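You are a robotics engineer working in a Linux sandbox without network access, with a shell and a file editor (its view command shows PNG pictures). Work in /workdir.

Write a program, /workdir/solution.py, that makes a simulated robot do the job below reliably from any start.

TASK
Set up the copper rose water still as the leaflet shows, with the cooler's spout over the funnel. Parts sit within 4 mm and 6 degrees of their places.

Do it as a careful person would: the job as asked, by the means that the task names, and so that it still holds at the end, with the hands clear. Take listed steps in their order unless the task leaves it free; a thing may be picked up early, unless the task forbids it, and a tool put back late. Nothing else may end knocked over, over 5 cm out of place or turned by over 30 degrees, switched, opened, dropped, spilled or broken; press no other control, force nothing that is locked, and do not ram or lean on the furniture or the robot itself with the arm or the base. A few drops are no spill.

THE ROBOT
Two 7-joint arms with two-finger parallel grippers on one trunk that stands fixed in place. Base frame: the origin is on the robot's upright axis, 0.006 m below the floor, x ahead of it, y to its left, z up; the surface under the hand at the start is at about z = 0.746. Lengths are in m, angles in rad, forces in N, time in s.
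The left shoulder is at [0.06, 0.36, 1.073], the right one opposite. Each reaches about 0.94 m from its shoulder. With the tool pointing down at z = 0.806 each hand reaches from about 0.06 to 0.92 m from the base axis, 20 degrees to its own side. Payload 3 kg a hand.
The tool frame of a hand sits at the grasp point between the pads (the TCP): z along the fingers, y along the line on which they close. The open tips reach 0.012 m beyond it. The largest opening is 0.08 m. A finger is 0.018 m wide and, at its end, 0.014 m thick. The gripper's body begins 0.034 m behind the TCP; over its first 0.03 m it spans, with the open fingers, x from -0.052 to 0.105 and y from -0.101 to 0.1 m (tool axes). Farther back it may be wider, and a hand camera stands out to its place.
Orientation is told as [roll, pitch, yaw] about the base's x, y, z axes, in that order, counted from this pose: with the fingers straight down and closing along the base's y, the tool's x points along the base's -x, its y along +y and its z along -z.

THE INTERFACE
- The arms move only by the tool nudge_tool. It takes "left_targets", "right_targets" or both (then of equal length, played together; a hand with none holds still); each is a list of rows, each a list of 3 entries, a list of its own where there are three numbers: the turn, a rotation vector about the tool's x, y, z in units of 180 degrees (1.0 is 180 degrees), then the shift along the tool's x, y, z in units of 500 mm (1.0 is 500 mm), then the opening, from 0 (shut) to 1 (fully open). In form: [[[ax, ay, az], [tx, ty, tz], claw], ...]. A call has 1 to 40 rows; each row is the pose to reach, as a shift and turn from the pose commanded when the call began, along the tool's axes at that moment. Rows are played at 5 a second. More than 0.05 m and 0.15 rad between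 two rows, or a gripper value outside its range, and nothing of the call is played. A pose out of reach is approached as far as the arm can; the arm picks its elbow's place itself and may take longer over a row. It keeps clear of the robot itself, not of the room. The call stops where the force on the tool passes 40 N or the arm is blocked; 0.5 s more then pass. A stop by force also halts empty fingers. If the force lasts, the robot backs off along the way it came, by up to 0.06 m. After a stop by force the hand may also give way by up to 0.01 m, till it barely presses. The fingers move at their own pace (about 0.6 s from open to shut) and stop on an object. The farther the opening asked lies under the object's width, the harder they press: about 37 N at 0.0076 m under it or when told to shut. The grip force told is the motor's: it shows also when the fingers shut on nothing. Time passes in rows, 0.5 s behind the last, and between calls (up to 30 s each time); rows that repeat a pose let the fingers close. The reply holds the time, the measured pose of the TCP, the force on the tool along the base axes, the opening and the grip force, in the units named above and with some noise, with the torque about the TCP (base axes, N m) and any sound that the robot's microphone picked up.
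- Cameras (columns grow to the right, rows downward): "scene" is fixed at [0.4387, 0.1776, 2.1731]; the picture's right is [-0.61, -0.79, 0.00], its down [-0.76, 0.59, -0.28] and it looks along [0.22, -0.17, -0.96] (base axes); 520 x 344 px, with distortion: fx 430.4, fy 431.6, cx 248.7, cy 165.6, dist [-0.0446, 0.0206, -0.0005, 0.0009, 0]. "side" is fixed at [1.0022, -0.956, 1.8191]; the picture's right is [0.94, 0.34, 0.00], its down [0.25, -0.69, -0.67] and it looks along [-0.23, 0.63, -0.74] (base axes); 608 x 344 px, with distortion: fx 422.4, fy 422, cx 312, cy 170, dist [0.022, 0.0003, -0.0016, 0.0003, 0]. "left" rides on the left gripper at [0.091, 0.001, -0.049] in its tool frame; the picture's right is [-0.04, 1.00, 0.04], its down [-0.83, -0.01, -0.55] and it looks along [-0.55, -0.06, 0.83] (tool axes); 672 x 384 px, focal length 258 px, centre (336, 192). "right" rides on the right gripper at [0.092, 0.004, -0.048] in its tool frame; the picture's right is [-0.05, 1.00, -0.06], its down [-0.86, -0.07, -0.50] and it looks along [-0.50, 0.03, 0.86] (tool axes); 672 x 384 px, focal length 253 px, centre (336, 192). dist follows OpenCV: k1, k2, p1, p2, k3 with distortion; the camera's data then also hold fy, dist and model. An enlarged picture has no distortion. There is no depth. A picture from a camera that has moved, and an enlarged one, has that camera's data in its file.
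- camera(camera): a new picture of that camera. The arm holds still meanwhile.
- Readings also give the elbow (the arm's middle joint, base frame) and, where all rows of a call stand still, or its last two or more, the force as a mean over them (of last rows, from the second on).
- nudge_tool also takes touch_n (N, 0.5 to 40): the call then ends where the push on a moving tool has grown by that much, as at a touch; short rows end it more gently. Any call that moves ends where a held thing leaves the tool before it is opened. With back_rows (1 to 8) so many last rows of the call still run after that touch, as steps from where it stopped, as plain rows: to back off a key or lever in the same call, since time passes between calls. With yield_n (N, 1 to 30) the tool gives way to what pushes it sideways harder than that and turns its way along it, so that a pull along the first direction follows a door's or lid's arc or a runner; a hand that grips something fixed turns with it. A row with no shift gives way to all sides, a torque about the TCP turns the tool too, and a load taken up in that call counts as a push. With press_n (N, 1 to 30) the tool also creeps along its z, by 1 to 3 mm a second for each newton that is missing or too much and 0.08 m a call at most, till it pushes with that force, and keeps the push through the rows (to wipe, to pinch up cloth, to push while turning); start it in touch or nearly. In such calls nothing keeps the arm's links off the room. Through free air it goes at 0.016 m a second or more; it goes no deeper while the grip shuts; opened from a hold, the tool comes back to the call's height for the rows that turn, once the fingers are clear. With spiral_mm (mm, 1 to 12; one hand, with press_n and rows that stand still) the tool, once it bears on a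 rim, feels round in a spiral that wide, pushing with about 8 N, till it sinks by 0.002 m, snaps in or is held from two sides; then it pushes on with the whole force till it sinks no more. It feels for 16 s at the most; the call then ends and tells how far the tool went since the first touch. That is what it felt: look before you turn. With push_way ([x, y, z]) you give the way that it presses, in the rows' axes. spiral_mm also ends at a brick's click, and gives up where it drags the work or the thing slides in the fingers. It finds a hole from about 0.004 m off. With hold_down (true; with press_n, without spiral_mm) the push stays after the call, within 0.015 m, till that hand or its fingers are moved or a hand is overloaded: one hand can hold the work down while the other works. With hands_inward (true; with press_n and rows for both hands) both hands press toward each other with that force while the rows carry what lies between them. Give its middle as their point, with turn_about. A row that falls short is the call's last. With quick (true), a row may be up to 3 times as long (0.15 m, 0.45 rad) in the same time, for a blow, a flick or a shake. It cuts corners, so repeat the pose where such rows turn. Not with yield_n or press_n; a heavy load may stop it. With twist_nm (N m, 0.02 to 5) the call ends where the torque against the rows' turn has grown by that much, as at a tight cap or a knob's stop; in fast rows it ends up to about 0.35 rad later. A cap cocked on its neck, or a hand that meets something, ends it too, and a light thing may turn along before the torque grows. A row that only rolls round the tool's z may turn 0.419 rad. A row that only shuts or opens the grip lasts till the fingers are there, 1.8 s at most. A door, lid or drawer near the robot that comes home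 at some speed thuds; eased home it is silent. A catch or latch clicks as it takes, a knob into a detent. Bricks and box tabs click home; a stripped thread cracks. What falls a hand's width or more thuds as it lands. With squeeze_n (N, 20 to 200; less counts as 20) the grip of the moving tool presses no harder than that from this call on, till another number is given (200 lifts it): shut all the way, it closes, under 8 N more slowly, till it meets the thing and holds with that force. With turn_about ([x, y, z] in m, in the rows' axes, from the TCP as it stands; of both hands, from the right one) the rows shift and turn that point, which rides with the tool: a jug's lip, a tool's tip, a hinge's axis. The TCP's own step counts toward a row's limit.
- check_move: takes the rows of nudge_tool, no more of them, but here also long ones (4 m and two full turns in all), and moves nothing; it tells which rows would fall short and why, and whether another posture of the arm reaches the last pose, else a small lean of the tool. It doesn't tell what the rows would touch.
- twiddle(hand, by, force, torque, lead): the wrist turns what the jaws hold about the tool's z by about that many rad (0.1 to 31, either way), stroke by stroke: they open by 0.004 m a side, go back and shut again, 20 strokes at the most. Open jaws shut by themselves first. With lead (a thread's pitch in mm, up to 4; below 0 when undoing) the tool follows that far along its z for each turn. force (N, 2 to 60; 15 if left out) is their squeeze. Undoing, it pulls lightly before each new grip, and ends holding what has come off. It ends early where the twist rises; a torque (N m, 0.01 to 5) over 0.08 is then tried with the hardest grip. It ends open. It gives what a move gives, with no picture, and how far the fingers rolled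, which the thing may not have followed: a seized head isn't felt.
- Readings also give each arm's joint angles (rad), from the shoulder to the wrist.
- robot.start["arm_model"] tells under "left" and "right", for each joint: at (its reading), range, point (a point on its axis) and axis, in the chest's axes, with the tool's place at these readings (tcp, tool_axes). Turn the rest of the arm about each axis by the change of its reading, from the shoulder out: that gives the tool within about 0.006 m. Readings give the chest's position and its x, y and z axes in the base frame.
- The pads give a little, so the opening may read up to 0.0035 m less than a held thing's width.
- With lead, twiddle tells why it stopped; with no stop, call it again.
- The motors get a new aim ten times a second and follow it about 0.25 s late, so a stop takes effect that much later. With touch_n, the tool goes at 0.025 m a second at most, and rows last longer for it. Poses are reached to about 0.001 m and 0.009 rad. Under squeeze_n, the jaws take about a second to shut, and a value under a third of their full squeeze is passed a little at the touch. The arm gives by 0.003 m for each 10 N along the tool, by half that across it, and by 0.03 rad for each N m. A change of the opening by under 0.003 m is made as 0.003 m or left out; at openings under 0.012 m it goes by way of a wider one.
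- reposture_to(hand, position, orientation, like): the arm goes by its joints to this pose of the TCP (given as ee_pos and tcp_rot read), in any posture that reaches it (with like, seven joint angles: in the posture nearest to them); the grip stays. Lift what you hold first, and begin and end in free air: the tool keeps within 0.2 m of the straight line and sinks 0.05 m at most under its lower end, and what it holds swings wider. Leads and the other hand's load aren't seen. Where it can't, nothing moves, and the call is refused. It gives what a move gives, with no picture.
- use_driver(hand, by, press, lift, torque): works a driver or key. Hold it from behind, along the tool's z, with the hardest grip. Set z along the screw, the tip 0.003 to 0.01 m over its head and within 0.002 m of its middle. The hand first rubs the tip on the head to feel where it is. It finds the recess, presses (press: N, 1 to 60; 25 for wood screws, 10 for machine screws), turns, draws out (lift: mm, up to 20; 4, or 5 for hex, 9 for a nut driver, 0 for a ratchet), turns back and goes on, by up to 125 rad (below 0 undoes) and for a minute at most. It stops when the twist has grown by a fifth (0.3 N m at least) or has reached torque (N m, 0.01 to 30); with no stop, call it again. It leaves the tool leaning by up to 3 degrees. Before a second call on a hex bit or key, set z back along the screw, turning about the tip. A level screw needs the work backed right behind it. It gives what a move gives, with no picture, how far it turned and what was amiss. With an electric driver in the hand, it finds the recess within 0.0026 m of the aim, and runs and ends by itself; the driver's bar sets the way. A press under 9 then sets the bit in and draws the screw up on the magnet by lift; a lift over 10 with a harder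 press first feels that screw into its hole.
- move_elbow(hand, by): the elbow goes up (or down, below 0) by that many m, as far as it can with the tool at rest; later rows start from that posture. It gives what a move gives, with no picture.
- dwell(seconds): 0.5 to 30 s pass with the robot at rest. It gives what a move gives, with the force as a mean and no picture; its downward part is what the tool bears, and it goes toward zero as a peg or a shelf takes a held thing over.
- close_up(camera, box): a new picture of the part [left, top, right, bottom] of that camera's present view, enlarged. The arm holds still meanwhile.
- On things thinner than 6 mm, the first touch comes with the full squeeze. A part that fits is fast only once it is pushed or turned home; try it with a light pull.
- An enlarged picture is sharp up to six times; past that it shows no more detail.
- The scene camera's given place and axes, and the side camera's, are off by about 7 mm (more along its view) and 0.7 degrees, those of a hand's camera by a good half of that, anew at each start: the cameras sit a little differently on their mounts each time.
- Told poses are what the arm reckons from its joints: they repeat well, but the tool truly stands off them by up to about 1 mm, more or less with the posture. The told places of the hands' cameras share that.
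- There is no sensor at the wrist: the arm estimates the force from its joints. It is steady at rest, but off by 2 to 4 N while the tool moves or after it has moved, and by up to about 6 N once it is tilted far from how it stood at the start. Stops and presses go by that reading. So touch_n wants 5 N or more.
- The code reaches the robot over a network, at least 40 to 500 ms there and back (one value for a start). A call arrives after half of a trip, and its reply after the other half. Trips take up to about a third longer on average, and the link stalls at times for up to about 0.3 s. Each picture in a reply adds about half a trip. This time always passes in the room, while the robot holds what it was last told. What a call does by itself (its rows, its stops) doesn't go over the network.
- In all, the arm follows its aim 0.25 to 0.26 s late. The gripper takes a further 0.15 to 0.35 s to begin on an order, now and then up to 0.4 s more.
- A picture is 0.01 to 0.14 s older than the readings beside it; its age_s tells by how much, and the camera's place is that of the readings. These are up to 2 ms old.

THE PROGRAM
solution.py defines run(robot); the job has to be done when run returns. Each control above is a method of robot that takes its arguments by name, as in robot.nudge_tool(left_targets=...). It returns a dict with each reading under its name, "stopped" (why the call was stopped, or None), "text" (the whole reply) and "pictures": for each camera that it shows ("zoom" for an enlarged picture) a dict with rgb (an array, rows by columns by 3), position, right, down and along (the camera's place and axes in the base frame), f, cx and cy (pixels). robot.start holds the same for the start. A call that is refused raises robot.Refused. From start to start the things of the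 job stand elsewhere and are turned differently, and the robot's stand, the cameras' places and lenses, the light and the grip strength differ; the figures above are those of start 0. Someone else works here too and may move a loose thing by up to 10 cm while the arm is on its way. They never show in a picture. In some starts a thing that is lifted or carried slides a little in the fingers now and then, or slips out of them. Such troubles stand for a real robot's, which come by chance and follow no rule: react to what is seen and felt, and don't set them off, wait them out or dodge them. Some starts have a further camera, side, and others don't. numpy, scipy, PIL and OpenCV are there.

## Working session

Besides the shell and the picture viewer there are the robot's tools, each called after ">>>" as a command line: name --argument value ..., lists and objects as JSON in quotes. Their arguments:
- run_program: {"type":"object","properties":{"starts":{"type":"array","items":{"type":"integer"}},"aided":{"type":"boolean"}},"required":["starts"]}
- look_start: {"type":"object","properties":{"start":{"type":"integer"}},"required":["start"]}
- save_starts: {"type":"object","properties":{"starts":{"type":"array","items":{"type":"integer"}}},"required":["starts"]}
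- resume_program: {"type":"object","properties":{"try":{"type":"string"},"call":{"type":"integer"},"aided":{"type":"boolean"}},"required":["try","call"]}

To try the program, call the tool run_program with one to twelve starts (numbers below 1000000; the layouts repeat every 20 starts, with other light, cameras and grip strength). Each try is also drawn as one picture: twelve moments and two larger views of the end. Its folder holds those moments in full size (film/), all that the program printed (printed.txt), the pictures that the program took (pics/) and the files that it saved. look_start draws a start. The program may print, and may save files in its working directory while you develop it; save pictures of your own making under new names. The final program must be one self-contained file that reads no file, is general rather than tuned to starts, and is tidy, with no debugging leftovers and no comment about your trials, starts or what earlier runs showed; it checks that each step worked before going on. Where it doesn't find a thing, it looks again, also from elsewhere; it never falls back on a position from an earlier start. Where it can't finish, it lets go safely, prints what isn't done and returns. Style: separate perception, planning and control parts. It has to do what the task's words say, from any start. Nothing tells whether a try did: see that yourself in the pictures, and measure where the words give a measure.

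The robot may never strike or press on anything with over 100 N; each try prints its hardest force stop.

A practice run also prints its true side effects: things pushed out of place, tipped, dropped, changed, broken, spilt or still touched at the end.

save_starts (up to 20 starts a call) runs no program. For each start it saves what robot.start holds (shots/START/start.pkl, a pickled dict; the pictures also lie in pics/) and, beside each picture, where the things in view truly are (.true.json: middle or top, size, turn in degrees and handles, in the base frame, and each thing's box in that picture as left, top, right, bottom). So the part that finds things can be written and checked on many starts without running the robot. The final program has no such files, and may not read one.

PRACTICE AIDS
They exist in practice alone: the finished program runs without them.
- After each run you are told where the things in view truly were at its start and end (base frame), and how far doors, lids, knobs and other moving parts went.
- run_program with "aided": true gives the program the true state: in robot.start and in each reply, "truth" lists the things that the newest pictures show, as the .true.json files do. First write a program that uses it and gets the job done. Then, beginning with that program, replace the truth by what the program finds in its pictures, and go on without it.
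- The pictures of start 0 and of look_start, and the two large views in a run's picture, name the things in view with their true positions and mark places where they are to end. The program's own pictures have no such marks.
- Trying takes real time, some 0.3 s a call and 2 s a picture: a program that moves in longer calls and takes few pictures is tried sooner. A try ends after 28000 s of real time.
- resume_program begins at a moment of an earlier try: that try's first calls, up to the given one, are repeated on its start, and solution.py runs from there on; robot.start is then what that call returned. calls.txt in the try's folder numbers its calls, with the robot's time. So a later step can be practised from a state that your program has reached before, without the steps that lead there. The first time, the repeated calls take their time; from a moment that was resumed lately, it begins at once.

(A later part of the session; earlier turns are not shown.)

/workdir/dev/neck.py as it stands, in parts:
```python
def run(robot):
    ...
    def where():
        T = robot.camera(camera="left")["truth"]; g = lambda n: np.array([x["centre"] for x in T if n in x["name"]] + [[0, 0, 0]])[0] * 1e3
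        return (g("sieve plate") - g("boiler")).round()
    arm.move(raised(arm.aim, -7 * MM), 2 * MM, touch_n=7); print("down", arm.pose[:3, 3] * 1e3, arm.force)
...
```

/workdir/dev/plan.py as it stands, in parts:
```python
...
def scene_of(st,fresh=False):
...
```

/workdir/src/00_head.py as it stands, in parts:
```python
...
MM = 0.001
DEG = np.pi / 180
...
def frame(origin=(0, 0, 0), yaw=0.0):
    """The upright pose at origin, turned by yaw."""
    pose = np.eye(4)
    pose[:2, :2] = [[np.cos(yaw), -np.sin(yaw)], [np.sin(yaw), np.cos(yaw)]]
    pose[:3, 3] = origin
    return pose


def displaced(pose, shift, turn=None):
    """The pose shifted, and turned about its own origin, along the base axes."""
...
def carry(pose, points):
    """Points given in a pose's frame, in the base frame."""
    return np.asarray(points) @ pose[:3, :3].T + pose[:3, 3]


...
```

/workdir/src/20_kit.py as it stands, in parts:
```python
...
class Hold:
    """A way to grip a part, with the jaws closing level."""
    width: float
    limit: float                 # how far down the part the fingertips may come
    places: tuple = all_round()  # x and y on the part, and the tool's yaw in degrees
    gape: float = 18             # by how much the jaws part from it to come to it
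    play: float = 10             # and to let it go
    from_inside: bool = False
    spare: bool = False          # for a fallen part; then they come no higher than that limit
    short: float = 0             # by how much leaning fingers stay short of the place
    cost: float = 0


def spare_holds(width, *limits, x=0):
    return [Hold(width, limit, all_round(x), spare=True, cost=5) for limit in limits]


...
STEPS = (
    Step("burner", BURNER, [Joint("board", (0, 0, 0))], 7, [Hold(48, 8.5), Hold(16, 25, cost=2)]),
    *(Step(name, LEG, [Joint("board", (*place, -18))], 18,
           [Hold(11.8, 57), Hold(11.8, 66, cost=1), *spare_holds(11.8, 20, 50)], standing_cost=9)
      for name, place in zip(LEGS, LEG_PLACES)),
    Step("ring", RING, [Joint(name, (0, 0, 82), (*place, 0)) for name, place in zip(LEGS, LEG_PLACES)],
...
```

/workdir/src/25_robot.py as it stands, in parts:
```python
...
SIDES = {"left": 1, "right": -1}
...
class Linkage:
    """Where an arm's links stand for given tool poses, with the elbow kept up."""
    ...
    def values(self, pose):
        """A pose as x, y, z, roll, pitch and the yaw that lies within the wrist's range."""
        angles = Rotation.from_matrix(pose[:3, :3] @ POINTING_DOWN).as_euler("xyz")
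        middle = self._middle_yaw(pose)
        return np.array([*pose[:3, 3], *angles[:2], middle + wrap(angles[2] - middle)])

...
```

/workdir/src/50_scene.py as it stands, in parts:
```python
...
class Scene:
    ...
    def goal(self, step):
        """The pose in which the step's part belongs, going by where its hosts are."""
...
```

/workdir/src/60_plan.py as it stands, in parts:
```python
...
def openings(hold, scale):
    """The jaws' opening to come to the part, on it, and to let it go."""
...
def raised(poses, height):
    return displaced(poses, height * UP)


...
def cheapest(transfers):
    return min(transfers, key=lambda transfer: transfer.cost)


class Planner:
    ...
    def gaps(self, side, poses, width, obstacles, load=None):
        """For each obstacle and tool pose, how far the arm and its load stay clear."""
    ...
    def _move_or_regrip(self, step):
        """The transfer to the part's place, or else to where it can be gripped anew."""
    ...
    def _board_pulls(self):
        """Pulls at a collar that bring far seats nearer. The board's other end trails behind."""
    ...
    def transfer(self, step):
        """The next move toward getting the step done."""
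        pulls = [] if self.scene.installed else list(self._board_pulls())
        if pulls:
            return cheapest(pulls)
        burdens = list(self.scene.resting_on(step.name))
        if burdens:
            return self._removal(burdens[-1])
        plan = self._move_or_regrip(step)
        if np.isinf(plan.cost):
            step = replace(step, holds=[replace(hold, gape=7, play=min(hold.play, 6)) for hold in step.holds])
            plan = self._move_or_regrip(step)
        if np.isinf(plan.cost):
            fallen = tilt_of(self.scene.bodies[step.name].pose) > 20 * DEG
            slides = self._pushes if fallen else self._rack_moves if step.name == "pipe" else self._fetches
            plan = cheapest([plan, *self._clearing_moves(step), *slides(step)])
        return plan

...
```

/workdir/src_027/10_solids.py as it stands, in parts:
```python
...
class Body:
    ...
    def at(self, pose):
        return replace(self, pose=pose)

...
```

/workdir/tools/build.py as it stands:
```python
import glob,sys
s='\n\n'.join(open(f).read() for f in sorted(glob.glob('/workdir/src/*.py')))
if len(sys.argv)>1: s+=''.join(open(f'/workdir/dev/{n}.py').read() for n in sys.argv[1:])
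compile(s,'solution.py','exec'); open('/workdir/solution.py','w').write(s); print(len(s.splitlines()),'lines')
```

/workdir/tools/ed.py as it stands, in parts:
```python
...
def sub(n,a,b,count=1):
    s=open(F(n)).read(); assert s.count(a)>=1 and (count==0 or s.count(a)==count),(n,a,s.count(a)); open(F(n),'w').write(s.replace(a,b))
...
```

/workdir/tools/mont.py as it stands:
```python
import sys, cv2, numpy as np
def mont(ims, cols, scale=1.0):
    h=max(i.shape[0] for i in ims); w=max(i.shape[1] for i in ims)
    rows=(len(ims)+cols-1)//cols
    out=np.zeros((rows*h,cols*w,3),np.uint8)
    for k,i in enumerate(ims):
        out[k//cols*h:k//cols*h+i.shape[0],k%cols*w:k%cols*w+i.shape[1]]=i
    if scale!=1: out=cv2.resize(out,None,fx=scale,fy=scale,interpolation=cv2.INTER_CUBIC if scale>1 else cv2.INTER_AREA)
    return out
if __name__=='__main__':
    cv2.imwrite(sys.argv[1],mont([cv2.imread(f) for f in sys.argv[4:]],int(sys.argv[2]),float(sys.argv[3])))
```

```bash
cd /workdir; cat src/70_arm.py; cat src/25_robot.py; cat dev/plan.py; cat dev/tail.py; cat tools/st.sh
```

```text
# ======================================================================================
# Control: one arm
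# ======================================================================================


class Arm:
    """Moves one hand and takes pictures with its camera."""
    ROWS_PER_CALL = 24
    SETTLING_ROWS = 3

    def __init__(self, robot, side):
        self.robot, self.side = robot, side
        self.linkage = Linkage(side, robot.start)
        self.mount = np.eye(4)
        self.load = None  # the held body, in the tool's frame
        self._read(robot.start)
        self.aim, self.opening = self.pose, FULL_OPENING
        self._first_view = View(robot.start["pictures"][side])
        self._camera = inverse(self.pose) @ self._first_view.told

    def _read(self, reply):
        self.pose = tool_poses([*reply[f"{self.side}_ee_pos"], *reply[f"{self.side}_tcp_rot"]])[0]
        self.width = reply[f"{self.side}_width"]
        self.force = np.array(reply[f"{self.side}_force"])
        self.wryness = abs(reply[f"{self.side}_joint angles"][2])

    def _command(self, control, **arguments):
        """Runs a control that moves the arm; tells whether it ran to its end."""
        try:
            reply = control(**arguments)
        except self.robot.Refused as refusal:
            raise Setback(f"a move of the {self.side} arm was refused") from refusal
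        self._read(reply)
        return not reply["stopped"]

    @property
    def held(self):
        """The held body, in the base frame."""
        return self.load.at(self.pose @ self.load.pose)

    @property
    def empty(self):
        """Whether the jaws have come to the opening asked, with nothing in their way."""
        return abs(self.width - self.opening) < 1.2 * MM

    def _play(self, poses, **options):
        """Plays the tool poses in one call; tells whether the hand came to the last one."""
        rows = [[(Rotation.from_matrix(change[:3, :3]).as_rotvec() / np.pi).tolist(),
                 (change[:3, 3] / 0.5).tolist(), float(self.opening / FULL_OPENING)]
                for change in inverse(self.aim) @ poses]
        ended = self._command(self.robot.nudge_tool, **{f"{self.side}_targets": rows}, **options)
        self.aim = poses[-1] if ended else self.pose
        return ended and self._off(self.aim) < 5 * MM

    def _off(self, pose):
        """How far the hand is from the pose."""
        miss, twist = difference(pose, self.pose)
        return max(miss, 0.12 * twist)

    def follow(self, poses, **guards):
        """Goes through the tool poses; tells whether it came to the last one unhindered."""
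        poses = np.concatenate([poses, [poses[-1]] * self.SETTLING_ROWS])
        parts = np.array_split(poses, np.ceil(len(poses) / self.ROWS_PER_CALL))
        if all(self._play(part, **guards) for part in parts):
            return True
        if norm(self.force) > 5 and self._off(self.aim) > MM:
            self._play(self.linkage.line(self.aim, self.pose, step=0.02))
        self.aim = self.pose
        return False

    def fly(self, poses):
        """Goes through tool poses in free air, and makes good what the hand ends off by."""
        self.follow(poses)
        if 1.2 * MM < self._off(poses[-1]) < 12 * MM:
            self.aim = self.pose
            self.follow(poses[-1:], touch_n=15)
        if self._off(poses[-1]) > 5 * MM:
            raise Setback(f"the {self.side} hand was stopped on its way")

    def move(self, pose, step=0.02, **guards):
        """Goes straight to a tool pose; tells whether it came there unhindered."""
        return self.follow(self.linkage.line(self.aim, pose, step=step), **guards)

    def over(self, height):
        return self.linkage.within_reach(raised(self.aim[None], height))[0]

    def rise(self, height):
        self.fly(self.linkage.line(self.aim, self.over(height), step=6 * MM))

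    def straighten(self):
        """Takes the arm by its joints into its plain parking posture."""
        self._command(self.robot.reposture_to, hand=self.side, position=parking(self.side).tolist(),
                      orientation=[0, 0, 0], like=PARKED_JOINTS)
        self.aim = self.pose

    def set_opening(self, opening):
        self.opening = opening
        self.follow([self.aim] * 2)

    def _view(self, picture):
        screens = fingers(self.pose, self.width) + ([self.held] if self.load else [])
        return View(picture, self.mount, screens)

    def picture(self):
        return self.robot.camera(camera=self.side)["pictures"][self.side]

    def look(self):
        return self._view(self.picture())

    def look_at(self, points, margin=8 * MM):
        """An enlarged view of the points."""
        lens = self._first_view
        points = np.reshape(points, (-1, 1, 3)) + margin * np.vstack([np.eye(3), -np.eye(3)])
        pixels = lens.project(points.reshape(-1, 3), self.pose @ self._camera @ self.mount)
        low, high = np.clip([pixels.min(0), pixels.max(0)], 0, lens.size)
        half = lens.size / 2 * max(*(high - low) / lens.size, 1 / 6)
        middle = np.clip((low + high) / 2, half, lens.size - half)
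        box = np.round([*middle - half, *middle + half]).astype(int).tolist()
        return self._view(self.robot.close_up(camera=self.side, box=box)["pictures"]["zoom"])

    def look_at_load(self):
        points = self.held.filling
        view = self.look_at([points, points - 0.015 * UP])
        view.screens = fingers(self.pose, self.width)
        return view
# ======================================================================================
# Models: the robot
# ======================================================================================

SIDES = {"left": 1, "right": -1}
FULL_OPENING = 0.08
FINGERTIP_THICKNESS = 0.014
PAD_MIDDLE = 0.003
CAMERA = np.array([0.091, 0.0, -0.049])
POINTING_DOWN = np.diag([-1.0, 1.0, -1.0])
FINGER = Shape(Block((-9.3, 0, -5), (9.3, 14, 11)), Block((-10, 5, -22), (10, 21, -5)),
               Block((-10.5, 10, -38), (10.5, 27, -22)))
OPEN_FINGERTIPS = Shape(*(Block((-9.3, min(ys), -4.7), (9.3, max(ys), 9.7))
                          for ys in ((40.4, 49), (49, 54), (-40.4, -49), (-49, -54))))
PARKED_JOINTS = [0, -0.5, 0, 1.9, 0, 1.7, 0]
PARKED_ARM = Shape(Block((-450, -110, -20), (70, 110, 400)))


def tool_poses(values):
    """Tool poses from rows of x, y, z, roll, pitch and yaw."""
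    values = np.atleast_2d(values)
    poses = np.tile(np.eye(4), (len(values), 1, 1))
    poses[:, :3, :3] = Rotation.from_euler("xyz", values[:, 3:]).as_matrix() @ POINTING_DOWN
    poses[:, :3, 3] = values[:, :3]
    return poses


def parking(side):
    """Where a hand waits, out of the other one's way."""
    return np.array([0.45, 0.36 * SIDES[side], 1.33])


def fingers(tool, width):
    return [Body(FINGER, tool @ frame(yaw=yaw) @ frame((0, width / 2, 0))) for yaw in (0, np.pi)]


def hand_balls(width):
    """Balls (x, y, z, radius) that cover the hand; all but the fingertips have a margin."""
    finger = np.vstack([grid([-7.3, 0, 7.3], [2, 12], [10, -2], [2]),
                        [[0, 7, 4, 7], [0, 13, -15, 11], [0, 18, -29, 13]]])
    finger[:, 1] += width / 2 / MM
    body = [grid([-11, 11], np.linspace(-92, 92, 11), [-48], [15]),
            grid([0], np.linspace(-72, 72, 5), [-82], [38]), grid([-41], [-8, 8], [-62, -80], [17]),
            [[91, 0, -49, 25], [70, 0, -65, 12], [50, 0, -75, 12]],
            grid([0], [0], [-130, -170, -210, -250], [56])]
    return np.vstack([finger, finger * [1, -1, 1, 1], *body]) * MM


class Linkage:
    """Where an arm's links stand for given tool poses, with the elbow kept up."""
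    UPPER_ARM, FOREARM, WRIST_OFFSET, HAND = 0.3266, 0.3928, 0.088, 0.207
    LONGEST = 0.714
    ROLL_MIDDLE, ROLL_RANGE = -0.785, 2.65

    def __init__(self, side, start):
        self.sign = SIDES[side]
        self.shoulder = np.add(start["chest position"], start["arm_model"][side]["point"][0])

    def joints(self, poses):
        """The elbow, the wrist, and the direction from the wrist to the tool's axis."""
        axis = poses[:, :3, 2]
        flange, elbow = poses[:, :3, 3] - self.HAND * axis, self.shoulder
        for _ in range(3):
            offset = unit(np.cross(np.cross(axis, flange - elbow), axis))
            wrist = flange - self.WRIST_OFFSET * offset
            span, way = norm(wrist - self.shoulder)[:, None], unit(wrist - self.shoulder)
            out = np.minimum((span ** 2 + self.UPPER_ARM ** 2 - self.FOREARM ** 2) / (2 * span),
                             self.UPPER_ARM)
            rise = np.sqrt(self.UPPER_ARM ** 2 - out ** 2)
            elbow = self.shoulder + out * way + rise * unit(UP - way * way[:, 2:])
        return elbow, wrist, offset

    def spare_reach(self, poses):
        return self.LONGEST - norm(self.joints(poses)[1] - self.shoulder)

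    def _middle_yaw(self, poses):
        """The tool's yaw at which the last joint is about in the middle of its range."""
        way = poses[..., :3, 3] - self.shoulder
        return np.arctan2(way[..., 1], way[..., 0]) + self.sign * self.ROLL_MIDDLE

    def spare_turn(self, poses):
        """How far the wrist's joints are from their stops and from lining up."""
        elbow, wrist, offset = self.joints(poses)
        along_x, along_y, _ = np.einsum("ni,nij->jn", offset, poses[:, :3, :3])
        yaw = wrap(np.arctan2(-poses[:, 1, 0], -poses[:, 0, 0]) - self._middle_yaw(poses))
        roll = yaw + wrap(np.arctan2(-along_y, -along_x) - self.sign * self.ROLL_MIDDLE - yaw)
        forearm, axis = wrist - elbow, poses[:, :3, 2]
        twist = angle_between(np.cross(UP, forearm), np.cross(forearm, axis))
        return np.min([self.ROLL_RANGE - abs(roll), self.ROLL_RANGE + 0.25 - abs(yaw),
                       angle_between(forearm, axis) - 0.5, 2 - twist], 0)

    def within_reach(self, poses):
        """The poses, drawn in toward the shoulder as far as need be."""
        poses = poses.copy()
        for _ in range(4):
            inward = unit((self.shoulder - poses[:, :3, 3]) * (1 - UP))
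            poses[:, :3, 3] += inward * np.maximum(-self.spare_reach(poses), 0)[:, None]
        return poses

    def forearm_balls(self, poses):
        elbow, wrist, _ = self.joints(poses)
        shares = np.linspace(0, 0.75, 6)[:, None]
        return wrist[:, None] + shares * (elbow - wrist)[:, None], np.full(6, 0.085)

    def values(self, pose):
        """A pose as x, y, z, roll, pitch and the yaw that lies within the wrist's range."""
        angles = Rotation.from_matrix(pose[:3, :3] @ POINTING_DOWN).as_euler("xyz")
        middle = self._middle_yaw(pose)
        return np.array([*pose[:3, 3], *angles[:2], middle + wrap(angles[2] - middle)])

    def line(self, *poses, step):
        """Tool poses in short steps from the first pose through the others."""
        corners = [self.values(pose) for pose in poses]
        values = []
        for start, end in zip(corners, corners[1:]):
            count = int(max(norm((end - start)[:3]) / step, norm((end - start)[3:]) / 0.12)) + 1
            values.extend(np.linspace(start, end, count + 1)[1:])
        return tool_poses(values)
from core import *
import time,os
B=pickle.load(open('dev/boards.pkl','rb'))
st0=pickle.load(open('shots/0/start.pkl','rb'))
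def scene_of(st,fresh=False):
    f=f'dev/scene{st}.pkl'; names={id(v):k for k,v in globals().items() if isinstance(v,Shape)}
    if fresh or not os.path.exists(f):
        L=survey_log(st); V=[mkview(p,B[st,p['cam']][0]) for p in L if p['tag']=='full']
        t,q=find_table(V,.746); S=Scene(); S.furnish(V,t,Body(BOARD,B[st,'left'][1],B[st,'left'][2])); S.take_stock(Survey(V,S.bodies["table"]))
        err=[min([norm((b.origin-true_body(t,S.scale).origin)[:2]) for b in S.bodies.values() if b.shape is true_body(t,1).shape]+[9]) for t in truths(st)]
        print(st,'table',round(q,2),t.origin*1e3,'leaf',S.bodies['leaflet'].scale.round(2),'n',len(S.bodies),'err',round(max(err)*1e3,1),'gone',S.gone(V,.55),[n for v in V for n in S.gone([v],.35)])
        pickle.dump((S.scale,S.level,{k:(names[id(b.shape)],b.pose,b.scale) for k,b in S.bodies.items()}),open(f,'wb'))
    S=Scene(); S.scale,S.level,b=pickle.load(open(f,'rb')); S.bodies={k:Body(globals()[n],p,s) for k,(n,p,s) in b.items()}; S.installed=[]; S.doubted=set()
    return S
def simulate(S):
    P=Planner(S,{h:Linkage(h,st0) for h in SIDES}); o=[]
    def do(T):
        b=S.bodies[T.step.name]
        if T.side is None: o.append(T.step.name+' INF'); S.bodies[T.step.name]=b.at(S.goal(T.step)); return
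        v=P.linkages[T.side].values(b.pose@T.grip); k=T.step.holds.index(T.hold)
        if abs(v[4])>31*DEG or k or T.spot is not None or T.cost>6.5: o.append(f'{T.step.name[:4]} {T.side[0]}{v[4]/DEG:.0f}{"*"*k}:{T.cost:.0f}'+('>' if T.spot is not None else '')+(f'>{norm(b.at(T.spot).middle-b.middle)*1e3:.0f}mm,{(yaw_of(T.spot)-yaw_of(b.pose))/DEG:.0f}' if T.sliding else ''))
        S.bodies.update(S.moved(T.sliding or [T.step.name],(S.goal(T.step) if T.spot is None else T.spot)@inverse(b.pose)))
    S.homes={n:b.pose for n,b in S.bodies.items()}
    for step in STEPS:
        for k in range(4):
            T=P.transfer(step); do(T)
            if T.spot is None: break
        S.installed.append(step.name)
    return o
if __name__=='__main__':
  for a in sys.argv[1:]:
    st,*j=map(int,a.split(':')); S=scene_of(st); t0=time.time()
    if j:
        M=scene_of(j[0]).bodies['table'].pose@inverse(S.bodies['table'].pose); S.bodies=S.moved(list(S.bodies),M); S.level=S.bodies['table'].origin[2]
    print(a,*simulate(S),f'({time.time()-t0:.0f}s)',flush=True)


# ---------------- debug tail (dev only)
import time, pickle, os, traceback
np.set_printoptions(precision=1, suppress=True, linewidth=200)
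_T0 = time.time(); _LOG = open('log.txt', 'w'); _N = [0]; _TRUTH = {}; _FITS = []; _CUR = ['start']
_SH = {id(v): k for k, v in list(globals().items()) if isinstance(v, Shape)}
def log(*a): print(f'{time.time()-_T0:4.0f}', *a, file=_LOG, flush=True)
def _pb(b): return (_SH[id(b.shape)], b.pose, b.scale)
def _draw(view, b, others):
    im = view.rgb[..., ::-1].copy()
    _, px, _, o = view.trace(b, max(MM, 6 * view.pixel_size(b.middle)), others)
    for p, f in zip(px[view.shows(px)], o[view.shows(px)]): cv2.circle(im, tuple(np.round(p * 16).astype(int)), 13, (0, 255, 0) if f else (255, 255, 0), -1, cv2.LINE_AA, 4)
    return im
def _pv(v):
    if not hasattr(v, 'file'):
        _N[0] += 1; v.file = f'v{_N[0]:03d}.png'; os.makedirs('v', exist_ok=True); cv2.imwrite('v/' + v.file, v.rgb[..., ::-1], [cv2.IMWRITE_PNG_COMPRESSION, 1])
    return dict(file=v.file, pose=v.pose, told=v.told, focal=v.focal, centre=v.centre, screens=[_pb(s) for s in v.screens])
def _rv(a, b): return Rotation.from_matrix(b[:3, :3] @ a[:3, :3].T).as_rotvec() / DEG
def _keep(kind, name, views, a, b, others, **k):
    _FITS.append(dict(kind=kind, step=_CUR[0], name=name, views=[_pv(v) for v in views], a=_pb(a), b=_pb(b), others=[_pb(o) for o in others], **k)); return f'#{len(_FITS)-1}'
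def wrapm(cls, name):
    def deco(f):
        old = getattr(cls, name); setattr(cls, name, lambda s, *a, **k: f(old, s, *a, **k))
    return deco
@wrapm(Scene, 'refine')
def _(old, s, name, views, *a, **k):
    b0 = s.bodies[name]; r = old(s, name, views, *a, **k); _, q, b = _LAST[0]
    log('  fit', _keep('fit', name, views, b0, b, s.around(name), q=q), name, len(views), f'q {q:.2f} d', (b.middle - b0.middle) * 1e3, 'at', b.middle * 1e3, 'tilt', b.pose[:2, 2] / DEG, f'yaw {yaw_of(b.pose)/DEG:.1f}'); return r
def _stock(old, s, survey):
    _FITS.append(dict(kind='stock', views=[_pv(v) for v in survey.views], bodies={n: _pb(b) for n, b in s.bodies.items()}, installed=list(s.installed), scale=s.scale, level=s.level))
    r = old(s, survey); log('stock', f'#{len(_FITS)-1} scale {s.scale:.4f} level {s.level:.4f} missing', [t.name for t in STEPS if t.name not in s.bodies]); return r
wrapm(Scene, 'take_stock')(_stock); wrapm(Scene, 'update')(_stock)
@wrapm(Scene, 'gone')
def _(old, s, views, share):
    r = old(s, views, share)
    for n in r: log('  gone', share, n, _keep('gone', n, views, s.bodies[n], s.bodies[n], s.around(n)))
    return r
@wrapm(Scene, 'leads')
def _(old, s, step, *a, **k):
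    r = old(s, step, *a, **k); log('  leads', step.name, *(p * 1e3 for p in r)); return r
_ff = find_fallen
def find_fallen(views, body, place, others, *a):
    b, q = _ff(views, body, place, others, *a); log('  NOTE fallen', _keep('fallen', '', views, body.shifted(place - body.middle), b, others, q=q), _SH[id(b.shape)], f'q {q:.2f}', b.middle * 1e3, f'tilt {tilt_of(b.pose)/DEG:.0f}'); return b, q
@wrapm(Planner, 'transfer')
def _(old, p, step):
    s = p.scene; _FITS.append(dict(kind='plan', name=step.name, bodies={n: _pb(b) for n, b in s.bodies.items()}, installed=list(s.installed), scale=s.scale, level=s.level)); log(f'plan #{len(_FITS)-1}'); _dump(); return old(p, step)
def _dump(): pickle.dump((_FITS, _TRUTH), open('fits.pkl', 'wb'))
@wrapm(Survey, 'find')
def _(old, s, body, *a, **k):
    r = old(s, body, *a, **k); log('   find', _SH[id(body.shape)], f'{r[1]:.2f}', r[0].middle * 1e3); return r
_fb = fit_body; _LAST = [None]
def fit_body(views, *a, **k):
    r = _fb(views, *a, **k); _LAST[0] = (views, r[1], r[0]); return r
_fh = find_in_hand
def find_in_hand(view, h0, tool, *a, **k):
    h, q = _fh(view, h0, tool, *a, **k); d = (h.origin - h0.origin) * 1e3
    log('  load', _keep('load', _CUR[0], [view], h0, h, [], tool=tool, q=q), f'q {q:.2f}', 'rot', _rv(h0.pose, h.pose), 'foot', d, 'tilt', h.pose[:2, 2] / DEG, f'NOTE {_CUR[0]} slid' if norm(d) > 2.5 else ''); return h, q
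@wrapm(Assembler, 'carry_out')
def _(old, s, t, *a, **k):
    _CUR[0] = t.step.name
    log('==', t.step.name, t.side, f'hold {t.step.holds.index(t.hold) if t.hold in t.step.holds else 9} cost {t.cost:.1f}', 'pitch,yaw', s.arms[t.side].linkage.values(s.scene.bodies[t.step.name].pose @ t.grip)[4:] / DEG, '' if t.spot is None else f'SPOT {t.spot[:3,3]*1e3}', *t.sliding); return old(s, t, *a, **k)
@wrapm(Assembler, 'let_go')
def _(old, s, arm, t, *a, **k):
    step = t.step; g = s.scene.goal(step) if t.spot is None else t.spot; log('  RELEASE off', (arm.held.origin - g[:3, 3]) * 1e3, 'F', arm.force)
    try: return old(s, arm, t, *a, **k)
    finally:
        b = s.scene.bodies.get(step.name)
        if b: log('  RESULT', step.name, 'off', (b.origin - g[:3, 3]) * 1e3, f'tilt {tilt_of(b.pose)/DEG:.1f} yaw {wrap(yaw_of(b.pose)-yaw_of(g), step.shape.period or 1e-6)/DEG:.1f} q {_LAST[0][1]:.2f}')
@wrapm(Setback, '__init__')
def _(old, s, *a): log('SETBACK', *a); old(s, *a)
class _Robot:
    def __init__(s, r): s.r = r; s.start = r.start; s.Refused = r.Refused; s.n = 0
    def __getattr__(s, name):
        def call(**k):
            s.n += 1; rep = getattr(s.r, name)(**k)
            if name == 'nudge_tool':
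                h = 'left' if 'left_targets' in k else 'right'; g = {a: b for a, b in k.items() if 'targets' not in a}
                log(f'     mv c{s.n} t{rep["t"]:.0f} {h[0]} n{len(k[h+"_targets"])}', g or '', np.array(rep[h + '_ee_pos']) * 1e3, np.array(rep[h + '_tcp_rot']) / DEG, 'F', np.array(rep[h + '_force']), f'w {rep[h+"_width"]*1e3:.1f}', 'q', np.array(rep[h + '_joint angles']), ('STOP ' + rep['stopped'][:60]) if rep['stopped'] else '', *[f'{a}={b}' for a, b in rep.items() if 'sound' in a or 'hear' in a or 'micro' in a])
            if name == 'reposture_to': log(f'     posture c{s.n}', np.array(rep[k['hand'] + '_ee_pos']) * 1e3, 'q', np.array(rep[k['hand'] + '_joint angles']), rep['stopped'] or '')
            if 'left the tool' in (rep.get('stopped') or ''): log('NOTE SLIPOUT', _CUR[0], f'c{s.n}', np.array(rep[h + '_ee_pos']) * 1e3)
            if rep.get('truth'): _TRUTH[s.n] = rep['truth']
            return rep
        return call
log(os.getcwd())
_ST = int(os.getcwd().rsplit('start', 1)[1].split('_')[0]) if 'start' in os.getcwd() else 0
_RNG = np.random.default_rng(_ST); _DROPS = {}
if 1000 <= _ST < 100000:   # forced drops, 4 a run
    _SETS = {1: (1, 2, 3, 9, 12, 16), 2: (11, 15), 3: (10, 13, 14, 16), 4: (11, 12, 15, 16), 5: (15,), 6: (16,), 7: (12, 16), 8: (4, 5, 6, 7, 8, 9), 9: (14, 15, 16)}
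    _DROPS = {STEPS[k].name: _RNG.uniform(.05, .95) for k in _SETS[_ST // 1000 % 10]}; log('drops', _DROPS); Assembler.TRIES = 9
@wrapm(Assembler, 'travel')
def _(old, s, arm, pose):
    if arm.load and _CUR[0] in _DROPS:
        f = _DROPS.pop(_CUR[0]); P = s.planner.way(arm.side, arm.aim, pose, max(arm.width, arm.opening), arm.load)
        P = P[:max(1, int(f * len(P)))]; arm.fly(P)
        if _ST >= 10000:
            v = arm.linkage.values(arm.aim); T = [s.planner.free_pose(arm.side, tool_poses(v + [0, 0, 0, 0, d, 0])[0], arm.width, arm.load) for d in ((.65,) if v[4] < .25 else (-.65,))]
            with suppress(Setback): arm.fly(s.planner.way(arm.side, arm.aim, T[0], arm.width, arm.load))
        keep = arm.opening; inside = keep > arm.width
        arm.set_opening(arm.width - .008 if inside else min(.08, arm.width + .008)); arm.set_opening(keep)
        if not arm.empty: arm.set_opening(.04 if inside else .08); arm.set_opening(keep)
        log('NOTE FORCED', _CUR[0], f'c{arm.robot.n}', arm.held.middle * 1e3, f'fall {(arm.held.bottom - s.scene.level)*1e3:.0f}'); raise Setback('dropped for a test')
    return old(s, arm, pose)
_MODE = _ST // 10000 if _ST < 100000 else 0; _PUSHED = set()
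@wrapm(Planner, 'transfer')
def _(old, p, step):
    if _MODE == 1 and step.name not in _PUSHED and tilt_of(p.scene.bodies[step.name].pose) > .4:
        _PUSHED.add(step.name); t = cheapest([Transfer(step), *p._pushes(step)])
        if np.isfinite(t.cost): return t
    return old(p, step)
@wrapm(Assembler, 'push')
def _(old, s, arm, t):
    b = s.scene.bodies[t.step.name]; log('NOTE PUSH', t.step.name, b.middle * 1e3, '>', b.at(t.spot).middle * 1e3); return old(s, arm, t)
_run = run
def run(robot):
    try: _run(_Robot(robot))
    except Exception as e: log('NOTE CRASH', repr(e), '\n', traceback.format_exc()); print('CRASH', repr(e))
    finally: _dump(); log('end')
#!/bin/bash
# summary of run $1
for d in $(ls -d /workdir/runs/$1_start* | sort -V); do echo "${d##*/}: $(grep -c 'RESULT' $d/log.txt) results, $(grep -c ' stock' $d/log.txt) surveys, $(tail -n1 $d/log.txt | cut -c1-12)"; grep -E 'SETBACK|NOTE' $d/log.txt | cut -c1-120; done
```

```bash
cd /workdir; cat src/50_scene.py
```

```text
# ======================================================================================
# Perception: where everything is
# ======================================================================================


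@dataclass
class Scene:
    """The bodies on the table by name, and which of the parts are in place."""
    bodies: dict = field(default_factory=dict)
    installed: list = field(default_factory=list)
    doubted: set = field(default_factory=set)
    homes: dict = field(default_factory=dict)      # the poses in which things were first found
    last_seen: dict = field(default_factory=dict)  # where things were before they went missing
    scale: float = 1.0
    level: float = 0.0

    FOUND = 0.33
    FIXTURES = ("table", "walls", "leaflet")

    def furnish(self, views, table, board):
        self.scale, self.level = board.scale, board.outer(BOARD.low)[2]
        table = table.at(displaced(table.pose, (self.level - table.origin[2]) * UP))
        self.bodies = {"table": table, "walls": Body(WALLS, table.pose), "board": board,
                       "leaflet": find_leaflet(views, table)}

    @property
    def undone(self):
        return [step for step in STEPS if step.name not in self.installed]

    def without(self, *names):
        return [body for name, body in self.bodies.items() if name not in names]

    def near(self, point, *but):
        """The things that stand near enough to hide some of what is at the point."""
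        return [body for body in self.without(*but, *self.FIXTURES) if body.distance(point) < 0.16]

    def around(self, name):
        return self.near(self.bodies[name].middle, name)

    def loose(self):
        """The parts that stand free on the table, by name."""
        return {step.name: self.bodies[step.name] for step in self.undone
                if step.name in self.bodies and step.name not in RACKED}

    def could_rest(self, name, body):
        """Whether a part could be as the body is: borne on all sides, and in nothing but a slot.

        A loose part that it overlaps a little may have given way.
        """
        points = body.filling
        depths = {key: 0.01 for key, other in self.loose().items() if norm(other.middle - body.middle) > 0.03}
        if name in RACKED and tilt_of(body.pose) < 15 * DEG:
            depths.update(dict.fromkeys(("board", *RACKS), np.inf))
        gaps = {key: other.distance(points) for key, other in self.bodies.items()}
        gaps = np.min([gap - np.clip(gap, -depths.get(key, 0), 0) for key, gap in gaps.items()], 0)
        bearing = (points[gaps < 6 * MM] - points.mean(0)) @ unit(spread_over(1, 0.5)).T
        return gaps.min() > -2.5 * MM and bearing.max(0, initial=-1).min() > -5 * MM

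    def standing(self, shape):
        return Body(shape, frame((0, 0, self.level - shape.low[2] * self.scale)), self.scale)

    def gone(self, views, share):
        """The things of which the views show less than that share of what they should."""
        names = []
        for name, body in self.bodies.items():
            if name not in self.FIXTURES:
                found, total = count_edges(views, body, spread_over(2 * MM, 2 * MM), 1.3 * MM,
                                           self.without(name, "table", "walls"))
                if total.min() > 20 + 5 * len(views) and found.max() < share * total.min():
                    names.append(name)
        return names

    def forget(self, name):
        if name in self.bodies:
            self.last_seen[name] = self.bodies.pop(name).middle
        self.installed = [other for other in self.installed if other != name]

    def recover(self, name, body, views):
        """Notes where a lost part was found, and measures the loose parts that it may have nudged."""
        nudged = [key for key, other in self.loose().items() if other.distance(body.filling).min() < 4 * MM]
        self.bodies[name] = body
        for other in nudged:
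            self.refine(other, views, tilt=0)

    def take_stock(self, survey):
        """Finds the racks and the parts, standing as they are laid out."""
        wanted = {step.name: step.shape for step in STEPS if step.name not in RACKED}
        wanted.update({**RACKS, "pipe rack": RACKED_PIPE})
        for name in sorted(wanted, key=lambda name: -np.prod(wanted[name].high - wanted[name].low)):
            self._find(survey, name, wanted[name])
        self._look_in_racks(survey.views)
        self.homes = {name: body.pose for name, body in self.bodies.items()}

    def update(self, survey):
        """Follows the board and the racks, and forgets the parts that are not where they were."""
        if "board" in self.gone(survey.views, 0.55):
            board = self.bodies["board"]
            turns = [board.turned(yaw * DEG * UP) for yaw in range(-30, 31, 2)]
            found = ranked(survey.views, turns, spread_over(0.1, 5 * MM), 5 * MM)[0][0]
            found, _ = fit_body(survey.views, found, (0.005, 0.005, 0), (0, 0, 0.03), 8 * MM)
            self.bodies.update(self.moved(["board", *self.installed], found.pose @ inverse(board.pose)))
        shifted = set(self.gone(survey.views, 0.5)) - {"board", *self.installed}
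        for name in (shifted | self.doubted | set(self.gone(survey.views, 0.25))) - {"board"}:
            self.forget(name)
        self.doubted.clear()
        for name in RACKS.keys() - self.bodies.keys():
            self._find(survey, name, RACKS[name])
            self._look_in_racks(survey.views)

    def leads(self, step, survey, thorough=False):
        """The places where a lost part may have come to rest, the likeliest first."""
        part, last_seen, places = self.standing(step.shape), self.last_seen.get(step.name), []
        if thorough and last_seen is not None:
            copies = [copy.shifted((last_seen - copy.middle) * (1 - UP) + rise * MM * UP)
                      for copy in fallen_copies(part) for rise in (5, 16)]
            places.append(ranked(survey.views, copies, spread_over(0.15, 6 * MM), 4 * MM)[0][0].middle)
        copies = [copy.shifted(rise * UP) for copy in fallen_copies(part)
                  for rise in (0, -BOARD.low[2] * self.scale)]
        for guess, _ in survey.leads(copies, self.without("table", "walls"), 300, near=last_seen):
            if all(norm(guess.middle - place) > 0.04 for place in places):
                places.append(guess.middle)
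        seats = [self.goal(step)] if self.hosts_ready(step) else []
        seats += [self.homes[step.name]] if step.name in RACKED and step.name in self.homes else []
        for body in map(part.at, seats):
            score = edge_scores(survey.views, body, spread_over(4 * MM, MM), MM, self.near(body.middle)).max()
            places.insert(0 if score > self.FOUND else 1, body.middle)
        return places

    def _find(self, survey, name, shape):
        body, score = survey.find(self.standing(shape), self.without("table", "walls"))
        if score > self.FOUND:
            self.bodies[name] = body

    def _look_in_racks(self, views):
        if "pipe rack" in self.bodies:
            self.bodies["pipe rack"] = replace(self.bodies["pipe rack"], shape=PIPE_RACK)
        self._look_in_slots(views, "pipe rack", ["pipe"], PIPE, [(0, 0, 0)])
        self._look_in_slots(views, "leg rack", LEGS, LEG, LEG_SLOTS)
        for step in STEPS:
            if step.name in RACK_SLOTS:
                slots = np.array([(1, 1, 1), (-1, 1, 1)]) * RACK_SLOTS[step.name]
                self._look_in_slots(views, "small parts rack", [step.name], step.shape, slots)

    def _look_in_slots(self, views, rack_name, names, shape, slots):
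        if rack_name not in self.bodies:
            return
        rack = self.bodies[rack_name]
        guesses = [replace(rack, shape=shape, pose=rack.pose @ frame(np.array(slot) * MM * rack.scale))
                   for slot in slots]
        scored = ranked(views, guesses, spread_over(6 * MM, MM), MM, self.near(rack.middle))
        found = [body for body, score in scored if score > self.FOUND
                 and all(norm(other.origin - body.origin) > 0.02 for other in self.without(rack_name))]
        self.bodies.update(zip([name for name in names if name not in self.bodies], found))

    def refine(self, name, views, pivot=None, tilt=0.01):
        """Measures a thing anew in close views; tells whether it was seen."""
        body, others = self.bodies[name], self.around(name)
        pivot = frame(body.middle if pivot is None else pivot)
        spread = (2 * MM, 2 * MM, 1.5 * MM), (tilt, tilt, 0.03 if shows_turn(body) else 0)
        guess = ranked(views, [body], spread_over(8 * MM, MM), MM, others)[0][0]
        starts = [guess] if norm(guess.origin - body.origin) < 2.5 * MM else [body, guess]
        body, quality = max((fit_body(views, find_spin(views, start, others), *spread, 3 * MM, others, pivot)
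                             for start in starts), key=lambda fit: fit[1])
        if quality > SEEN:
            self.bodies[name] = body
        return quality > SEEN

    def resting_on(self, name):
        """The steps whose parts are in place on the named one or higher up, the topmost last."""
        names = {name}
        for step in STEPS:
            if step.name in self.installed and any(joint.host in names for joint in step.joints):
                names.add(step.name)
                yield step

    def hosts_ready(self, step):
        return all(joint.host in ("board", *self.installed) for joint in step.joints)

    def mouths(self, step):
        """Where the step's part first meets each of its hosts."""
        return [self.bodies[joint.host].outer((joint.on_host + step.depth * UP) * MM)
                for joint in step.joints]

    def goal(self, step):
        """The pose in which the step's part belongs, going by where its hosts are."""
        on_hosts = np.array([self.bodies[joint.host].outer(np.array(joint.on_host) * MM)
                             for joint in step.joints])
        on_part = np.array([joint.on_part for joint in step.joints]) * MM * self.scale
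        yaw = yaw_of(self.bodies["board"].pose)
        if len(step.joints) > 1:
            there, here = ((points - points.mean(0)) @ [1, 1j, 0] for points in (on_hosts, on_part))
            yaw = np.angle(there @ here.conj())
        return frame(on_hosts.mean(0), yaw) @ frame(-on_part.mean(0))

    def seated(self, step):
        """Whether the step's part is where it belongs."""
        part = self.bodies[step.name]
        turn = yaw_of(part.pose) - yaw_of(self.goal(step))
        twist = wrap(turn, step.shape.period) if step.shape.period else 0
        ideal = part.at(self.goal(step) @ frame(yaw=turn - twist))
        return norm(part.middle - ideal.middle) < 3 * MM and max(tilt_of(part.pose), abs(twist)) < 4 * DEG

    def finished(self):
        """The scene as it will be with every part in its place."""
        scene = replace(self, bodies=dict(self.bodies))
        for step in STEPS:
            scene.bodies[step.name] = Body(step.shape, scene.goal(step), self.scale)
        return scene

    def moved(self, names, motion):
        """The named bodies after a common motion."""
        return {name: self.bodies[name].at(motion @ self.bodies[name].pose) for name in names}
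```

```bash
cd /workdir; cat tools/ed.py; grep -n "fall\b\|\.fall" src/*.py | cut -c1-170
```

```text
import glob
def F(n): return glob.glob(f'/workdir/src/{n}_*.py')[0] if str(n).isdigit() else '/workdir/'+n
def sub(n,a,b,count=1):
    s=open(F(n)).read(); assert s.count(a)>=1 and (count==0 or s.count(a)==count),(n,a,s.count(a)); open(F(n),'w').write(s.replace(a,b))
def cut(n,a,b,new):
    """replace from the start of a up to (not including) b"""
    s=open(F(n)).read(); i=s.index(a); j=len(s) if b is None else s.index(b,i); open(F(n),'w').write(s[:i]+new+s[j:])
src/20_kit.py:114:    fall: float = 0           # how far over its seat it is let go, where the fingers can't follow
src/20_kit.py:130:         [Hold(12.8, 61, play=4), *spare_holds(47.6, 16)], fall=8),
src/60_plan.py:110:        pose = raised(pose, placing * step.fall * MM)
src/60_plan.py:439:        shortfall, _, poses = min(ways, key=lambda way: (max(way[0], 3 * MM), way[1]))
src/60_plan.py:440:        if shortfall > self.ROOM / 2:
src/60_plan.py:463:        """The way's length, weighted by how far the load could fall and by what it might hit."""
src/80_job.py:207:    def lower(self, arm, transfer, goal, depth, fall=0):
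src/80_job.py:208:        """Brings the held part down to the goal, or to the fall over it; tells whether it got there."""
src/80_job.py:217:                arm.move(tool_at(fall or -7 * MM), 2 * MM, touch_n=push)
src/80_job.py:218:                if arm.empty or abs(arm.held.origin[2] - goal[2, 3] - fall) < leeway:
src/80_job.py:228:        depth, fall = np.array([step.depth, step.fall]) * MM * self.scene.scale * in_place
src/80_job.py:236:            if self.lower(arm, transfer, displaced(goal, aside), depth, fall):
```

```bash
cd /workdir; PYTHONPATH=tools python - <<'E'
from ed import *
sub(20,"    fall: float = 0           # how far over its seat it is let go, where the fingers can't follow\n","")
sub(20,"    cost: float = 0\n\n\ndef spare","    fall: float = 0              # how far over its seat it is let go, where the fingers can't follow\n    cost: float = 0\n\n\ndef spare")
sub(20,"         [Hold(12.8, 61, play=4), *spare_holds(47.6, 16)], fall=8),",
"         [Hold(12.8, 61, play=4), Hold(12.8, 62.5, play=4, cost=1), *spare_holds(47.6, 16),\n          *(Hold(12.8, 62, play=4, fall=fall, cost=2 + fall) for fall in (3, 7))]),")
sub(60,"placing * step.fall * MM","placing * hold.fall * MM")
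sub(80,"np.array([step.depth, step.fall])","np.array([step.depth, transfer.hold.fall])")
sub(60,"""        if np.isinf(plan.cost):
            step = replace(step, holds=[replace(hold, gape=7, play=min(hold.play, 6)) for hold in step.holds])
            plan = self._move_or_regrip(step)
""","""        if np.isinf(plan.cost):
            step = replace(step, holds=[replace(hold, gape=min(hold.play, 7), play=min(hold.play, 6))
                                        for hold in step.holds])
            plan = self._move_or_regrip(step)
""")
E
python tools/build.py tail; python tools/lint.py; nproc; sed -n 1,20p dev/core.py
```

```text
2423 lines
long lines [] total 2305
2
import sys,glob,pickle,re; sys.path[:0]=['/workdir/dev','/workdir/tools']
for _f in sorted(glob.glob('/workdir/src/*.py')): exec(compile(open(_f).read(),_f,'exec'))
from mont import mont
np.set_printoptions(precision=2,suppress=True,linewidth=170)
def load(path):
    L=pickle.load(open(path,'rb'))
    for p in L: p['rgb']=cv2.imdecode(p['rgb'],1)
    return L
def draw(view,bodies,others=(),k=1,im=None):
    im=cv2.resize(view.rgb[...,::-1],None,fx=k,fy=k,interpolation=cv2.INTER_CUBIC) if im is None else im
    for b in bodies:
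        _,px,_,o=view.trace(b,max(MM,5*view.pixel_size(b.middle)/k),[x for x in others if x is not b])
        for p,f in zip(px[view.shows(px)],o[view.shows(px)]): cv2.circle(im,tuple(np.round(((p+.5)*k-.5)*16).astype(int)),13,(0,255,0) if f else (255,255,0),-1,cv2.LINE_AA,4)
    return im
def fit_dims(make,d0,groups,reach=2*MM,sd=1.0,shift=(3e-3,)*3,turn=(.02,)*3):
    """groups: list of [views, pose]; each has its own free pose. d in mm."""
    d=np.array(d0,float); d0=d.copy(); n=len(d); X=np.zeros((len(groups),6)); sp=np.r_[shift,turn]+1e-9
    for tol in np.r_[np.geomspace(reach/2,.25*MM,7),.25*MM,.25*MM]:
        for it in range(2):
            S=make(d); Sd=[make(d+1e-4*e) for e in np.eye(n)]
```

```bash
cd /workdir; cat > dev/plate.py <<'E'
from plan import *
def main(st,scale=None):
    S=scene_of(st)
    if scale:
        S.scale=scale
        S.bodies={n:(b if n in S.FIXTURES else replace(b,scale=scale)) for n,b in S.bodies.items()}
    S.homes={n:b.pose for n,b in S.bodies.items()}
    P=Planner(S,{h:Linkage(h,st0) for h in SIDES})
    pulls=list(P._board_pulls())
    if pulls: S.bodies['board']=S.bodies['board'].at(cheapest(pulls).spot)
    for step in STEPS:
        if step.name=='sieve plate': break
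        S.bodies[step.name]=S.bodies[step.name].at(S.goal(step)); S.installed.append(step.name)
    def show(T):
        if T.side is None: return 'INF'
        v=P.linkages[T.side].values(S.bodies[T.step.name].pose@T.grip)
        return f'{T.step.name[:5]} {T.side[0]}{v[4]/DEG:.0f} lim{T.hold.limit} f{T.hold.fall} g{T.hold.gape} c{T.cost:.1f}'+('>' if T.spot is not None else '')
    t0=time.time(); o=[show(P.transfer(step)),f'{time.time()-t0:.0f}s']
    if RE:
      for a in (0,90,200):
        S.bodies[step.name]=S.bodies[step.name].at(displaced(S.goal(step),carry(frame(yaw=a*DEG),(5.5*MM,0,0))))
        o.append('| '+show(P.transfer(step)))
    print(st,f'{S.scale:.3f}',*o,flush=True)
RE=sys.argv[1]=='re'
for a in sys.argv[2:]:
    st,*k=a.split(':'); main(int(st),float(k[0]) if k else None)
E
(timeout 550 python dev/plate.py no 0 1 2 3 4 5 6 7 8 9 0:.92 5:.92 > /tmp/a.txt 2>&1 &  timeout 550 python dev/plate.py no 10 11 12 13 14 15 16 17 18 19 12:.92 17:.92 > /tmp/b.txt 2>&1; wait); cat /tmp/a.txt /tmp/b.txt
```

```text
0 0.959 sieve r18 lim61 f0 g18 c3.6 1s
1 0.995 sieve r18 lim61 f0 g18 c3.5 1s
2 0.962 sieve l30 lim61 f0 g18 c4.1 0s
3 0.927 sieve l24 lim61 f0 g18 c3.7 1s
4 0.973 sieve l30 lim61 f0 g18 c4.2 0s
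5 0.946 sieve l18 lim61 f0 g18 c3.5 1s
6 0.977 sieve l18 lim61 f0 g18 c3.5 1s
7 0.985 sieve l-6 lim61 f0 g18 c3.2 1s
8 0.925 sieve r0 lim61 f0 g18 c3.1 1s
9 0.966 sieve l24 lim61 f0 g18 c3.7 0s
0 0.920 sieve r18 lim61 f0 g18 c3.6 1s
5 0.920 sieve l18 lim61 f0 g18 c3.6 1s
10 0.978 sieve l0 lim61 f0 g18 c3.0 1s
11 0.944 sieve r24 lim61 f0 g18 c3.9 0s
12 0.974 sieve l12 lim61 f0 g18 c3.5 1s
13 0.983 sieve r-6 lim61 f0 g18 c3.3 1s
14 0.977 sieve r18 lim61 f0 g18 c3.5 1s
15 0.927 sieve r12 lim61 f0 g18 c3.5 0s
16 0.936 sieve l18 lim61 f0 g18 c3.6 1s
17 0.951 sieve l12 lim61 f0 g18 c3.5 1s
18 0.950 sieve l18 lim61 f0 g18 c3.6 1s
19 0.944 sieve l18 lim61 f0 g18 c3.6 1s
12 0.920 sieve l18 lim61 f0 g18 c3.6 1s
17 0.920 sieve l18 lim61 f0 g18 c3.6 1s
```

```bash
cd /workdir; PYTHONPATH=tools python - <<'E'
from ed import *
sub('dev/plate.py',"        return f'{T.step.name[:5]}","        g=P.gaps(T.side,raised(T.release[None],T.hold.fall*MM),openings(T.hold,S.scale)[2],[S.bodies['boiler']])[0,0]\n        return f'gap {g*1e3:.2f} {T.step.name[:5]}")
E
(timeout 550 python dev/plate.py re 0 3 5 8 > /tmp/a.txt 2>&1 &  timeout 550 python dev/plate.py re 15 16 12 17:.92 > /tmp/b.txt 2>&1; wait); cat /tmp/a.txt /tmp/b.txt; grep -n "def distance" -A16 src/10_solids.py | head -90
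```

```text
0 0.959 gap 1.14 sieve r18 lim61 f0 g18 c3.6 1s | gap 2.22 sieve l30 lim61 f0 g4 c6.4 | gap 2.22 sieve l30 lim61 f0 g4 c6.8 | gap 2.22 sieve l30 lim61 f0 g4 c6.3
3 0.927 gap 1.52 sieve l24 lim61 f0 g18 c3.7 1s | gap 1.52 sieve r30 lim61 f0 g4 c6.5 | gap 1.71 sieve l36 lim61 f0 g4 c7.7 | gap 1.71 sieve l36 lim61 f0 g4 c6.9
5 0.946 gap 1.08 sieve l18 lim61 f0 g18 c3.5 1s | gap 1.78 sieve r24 lim61 f0 g4 c6.1 | gap 1.97 sieve l30 lim61 f0 g4 c6.8 | gap 1.78 sieve l24 lim61 f0 g4 c6.1
8 0.925 gap 0.40 sieve r0 lim61 f0 g18 c3.1 1s | gap 1.51 sieve l30 lim61 f0 g4 c6.5 | gap 1.51 sieve r30 lim61 f0 g4 c6.4 | gap 1.70 sieve l36 lim61 f0 g4 c7.0
15 0.927 gap 0.11 sieve r12 lim61 f0 g18 c3.5 0s | gap 1.52 sieve r24 lim61 f0 g4 c6.1 | gap 1.52 sieve r-24 lim61 f0 g4 c6.5 | gap 1.52 sieve l30 lim61 f0 g4 c6.4
16 0.936 gap 0.91 sieve l18 lim61 f0 g18 c3.6 1s | gap 1.56 sieve l24 lim61 f0 g4 c6.1 | gap 1.93 sieve l36 lim61 f0 g4 c7.2 | gap 1.74 sieve l30 lim61 f0 g4 c6.5
12 0.974 gap 0.93 sieve l12 lim61 f0 g18 c3.5 0s | gap 2.02 sieve l24 lim61 f0 g4 c6.1 | gap 2.02 sieve l24 lim61 f0 g4 c6.5 | gap 2.02 sieve l24 lim61 f0 g4 c6.0
17 0.920 gap 0.65 sieve l18 lim61 f0 g18 c3.6 1s | gap 1.50 sieve l30 lim61 f0 g4 c6.8 | gap 1.50 sieve l36 lim61 f0 g4 c7.0 | gap 1.50 sieve l36 lim61 f0 g4 c7.1
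72:    def distance(self, points):
73-        table, cell, rim = self._distance_table
74-        column = np.hypot(points[..., 0] - self.at[0], points[..., 1] - self.at[1]) / cell
75-        row = (points[..., 2] - self.low[2]) / cell + rim
76-        i, j = np.clip(row, 0, table.shape[0] - 1), np.minimum(column, table.shape[1] - 1)
77-        near = table[(i + 0.5).astype(int), (j + 0.5).astype(int)]
78-        return np.copysign(np.hypot(near, np.hypot(row - i, column - j) * cell), near)
79-
80-
81-class Block:
82-    """A block with round holes (x, y, radius) in its top."""
83-
84-    def __init__(self, low, high, holes=()):
85-        self.low, self.high = np.array(low, float) * MM, np.array(high, float) * MM
86-        self.holes = np.array(holes, float) * MM
87-
88-    def edges(self, eye, step):
--
103:    def distance(self, points):
104-        beyond = np.maximum(self.low - points, points - self.high)
105-        return norm(np.maximum(beyond, 0)) + np.minimum(beyond.max(-1), 0)
106-
107-
108-class Tube:
109-    """A round tube along a path of (x, z) points."""
110-
111-    def __init__(self, path, radius):
112-        self.path = np.insert(np.array(path, float), 1, 0, axis=1) * MM
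113-        self.radius = radius * MM
114-        self.low = self.path.min(0) - self.radius * (1 - UP)
115-        self.high = self.path.max(0) + self.radius
116-
117-    def edges(self, eye, step):
118-        found = []
119-        for start, end in zip(self.path, self.path[1:]):
--
124:    def distance(self, points):
125-        gaps = []
126-        for start, run in zip(self.path, np.diff(self.path, axis=0)):
127-            share = np.clip((points - start) @ run / (run @ run), 0, 1)
128-            gaps.append(norm(points - start - share[..., None] * run))
129-        return np.min(gaps, 0) - self.radius
130-
131-
132-class Shape:
133-    """Solids that belong together. The origin is on the upright axis, at the foot.
134-
135-    The shape looks alike when turned by its period; a round one has none. Lugs are the
136-    small solids by which alone a nearly round shape shows its turn. When it has fallen
137-    over, a shape lies tipped about its x axis by one of the given angles.
138-    """
139-
140-    def __init__(self, *solids, lugs=(), colour="warm", period=0, lies=(90,)):
--
164:    def distance(self, points):
165-        return np.min([solid.distance(points) for solid in self.solids], 0)
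166-
167-    @cached_property
168-    def filling(self):
169-        """Points in the shape, ordered so that any first few are spread all over it."""
170-        points = grid(*(np.linspace(a + MM, b - MM, min(int((b - a) / (1.8 * MM)), 61))
171-                        for a, b in zip(self.low, self.high)))
172-        points = points[self.distance(points) <= 0]
173-        chosen, gaps = [], np.full(len(points), np.inf)
174-        for _ in range(120):
175-            chosen.append(points[gaps.argmax()])
176-            gaps = np.minimum(gaps, norm(points - chosen[-1]))
177-        return np.array(chosen)
178-
179-
180-@dataclass(frozen=True, eq=False)
--
213:    def distance(self, points):
214-        return self.shape.distance(self.inner(points)) * self.scale - self.margin
215-
216-    @property
217-    def origin(self):
218-        return self.pose[:3, 3]
219-
220-    @property
221-    def corners(self):
222-        return self.outer(grid(*zip(self.shape.low, self.shape.high)))
223-
224-    @property
225-    def middle(self):
226-        return self.outer(self.shape.middle)
227-
228-    @property
229-    def filling(self):
```

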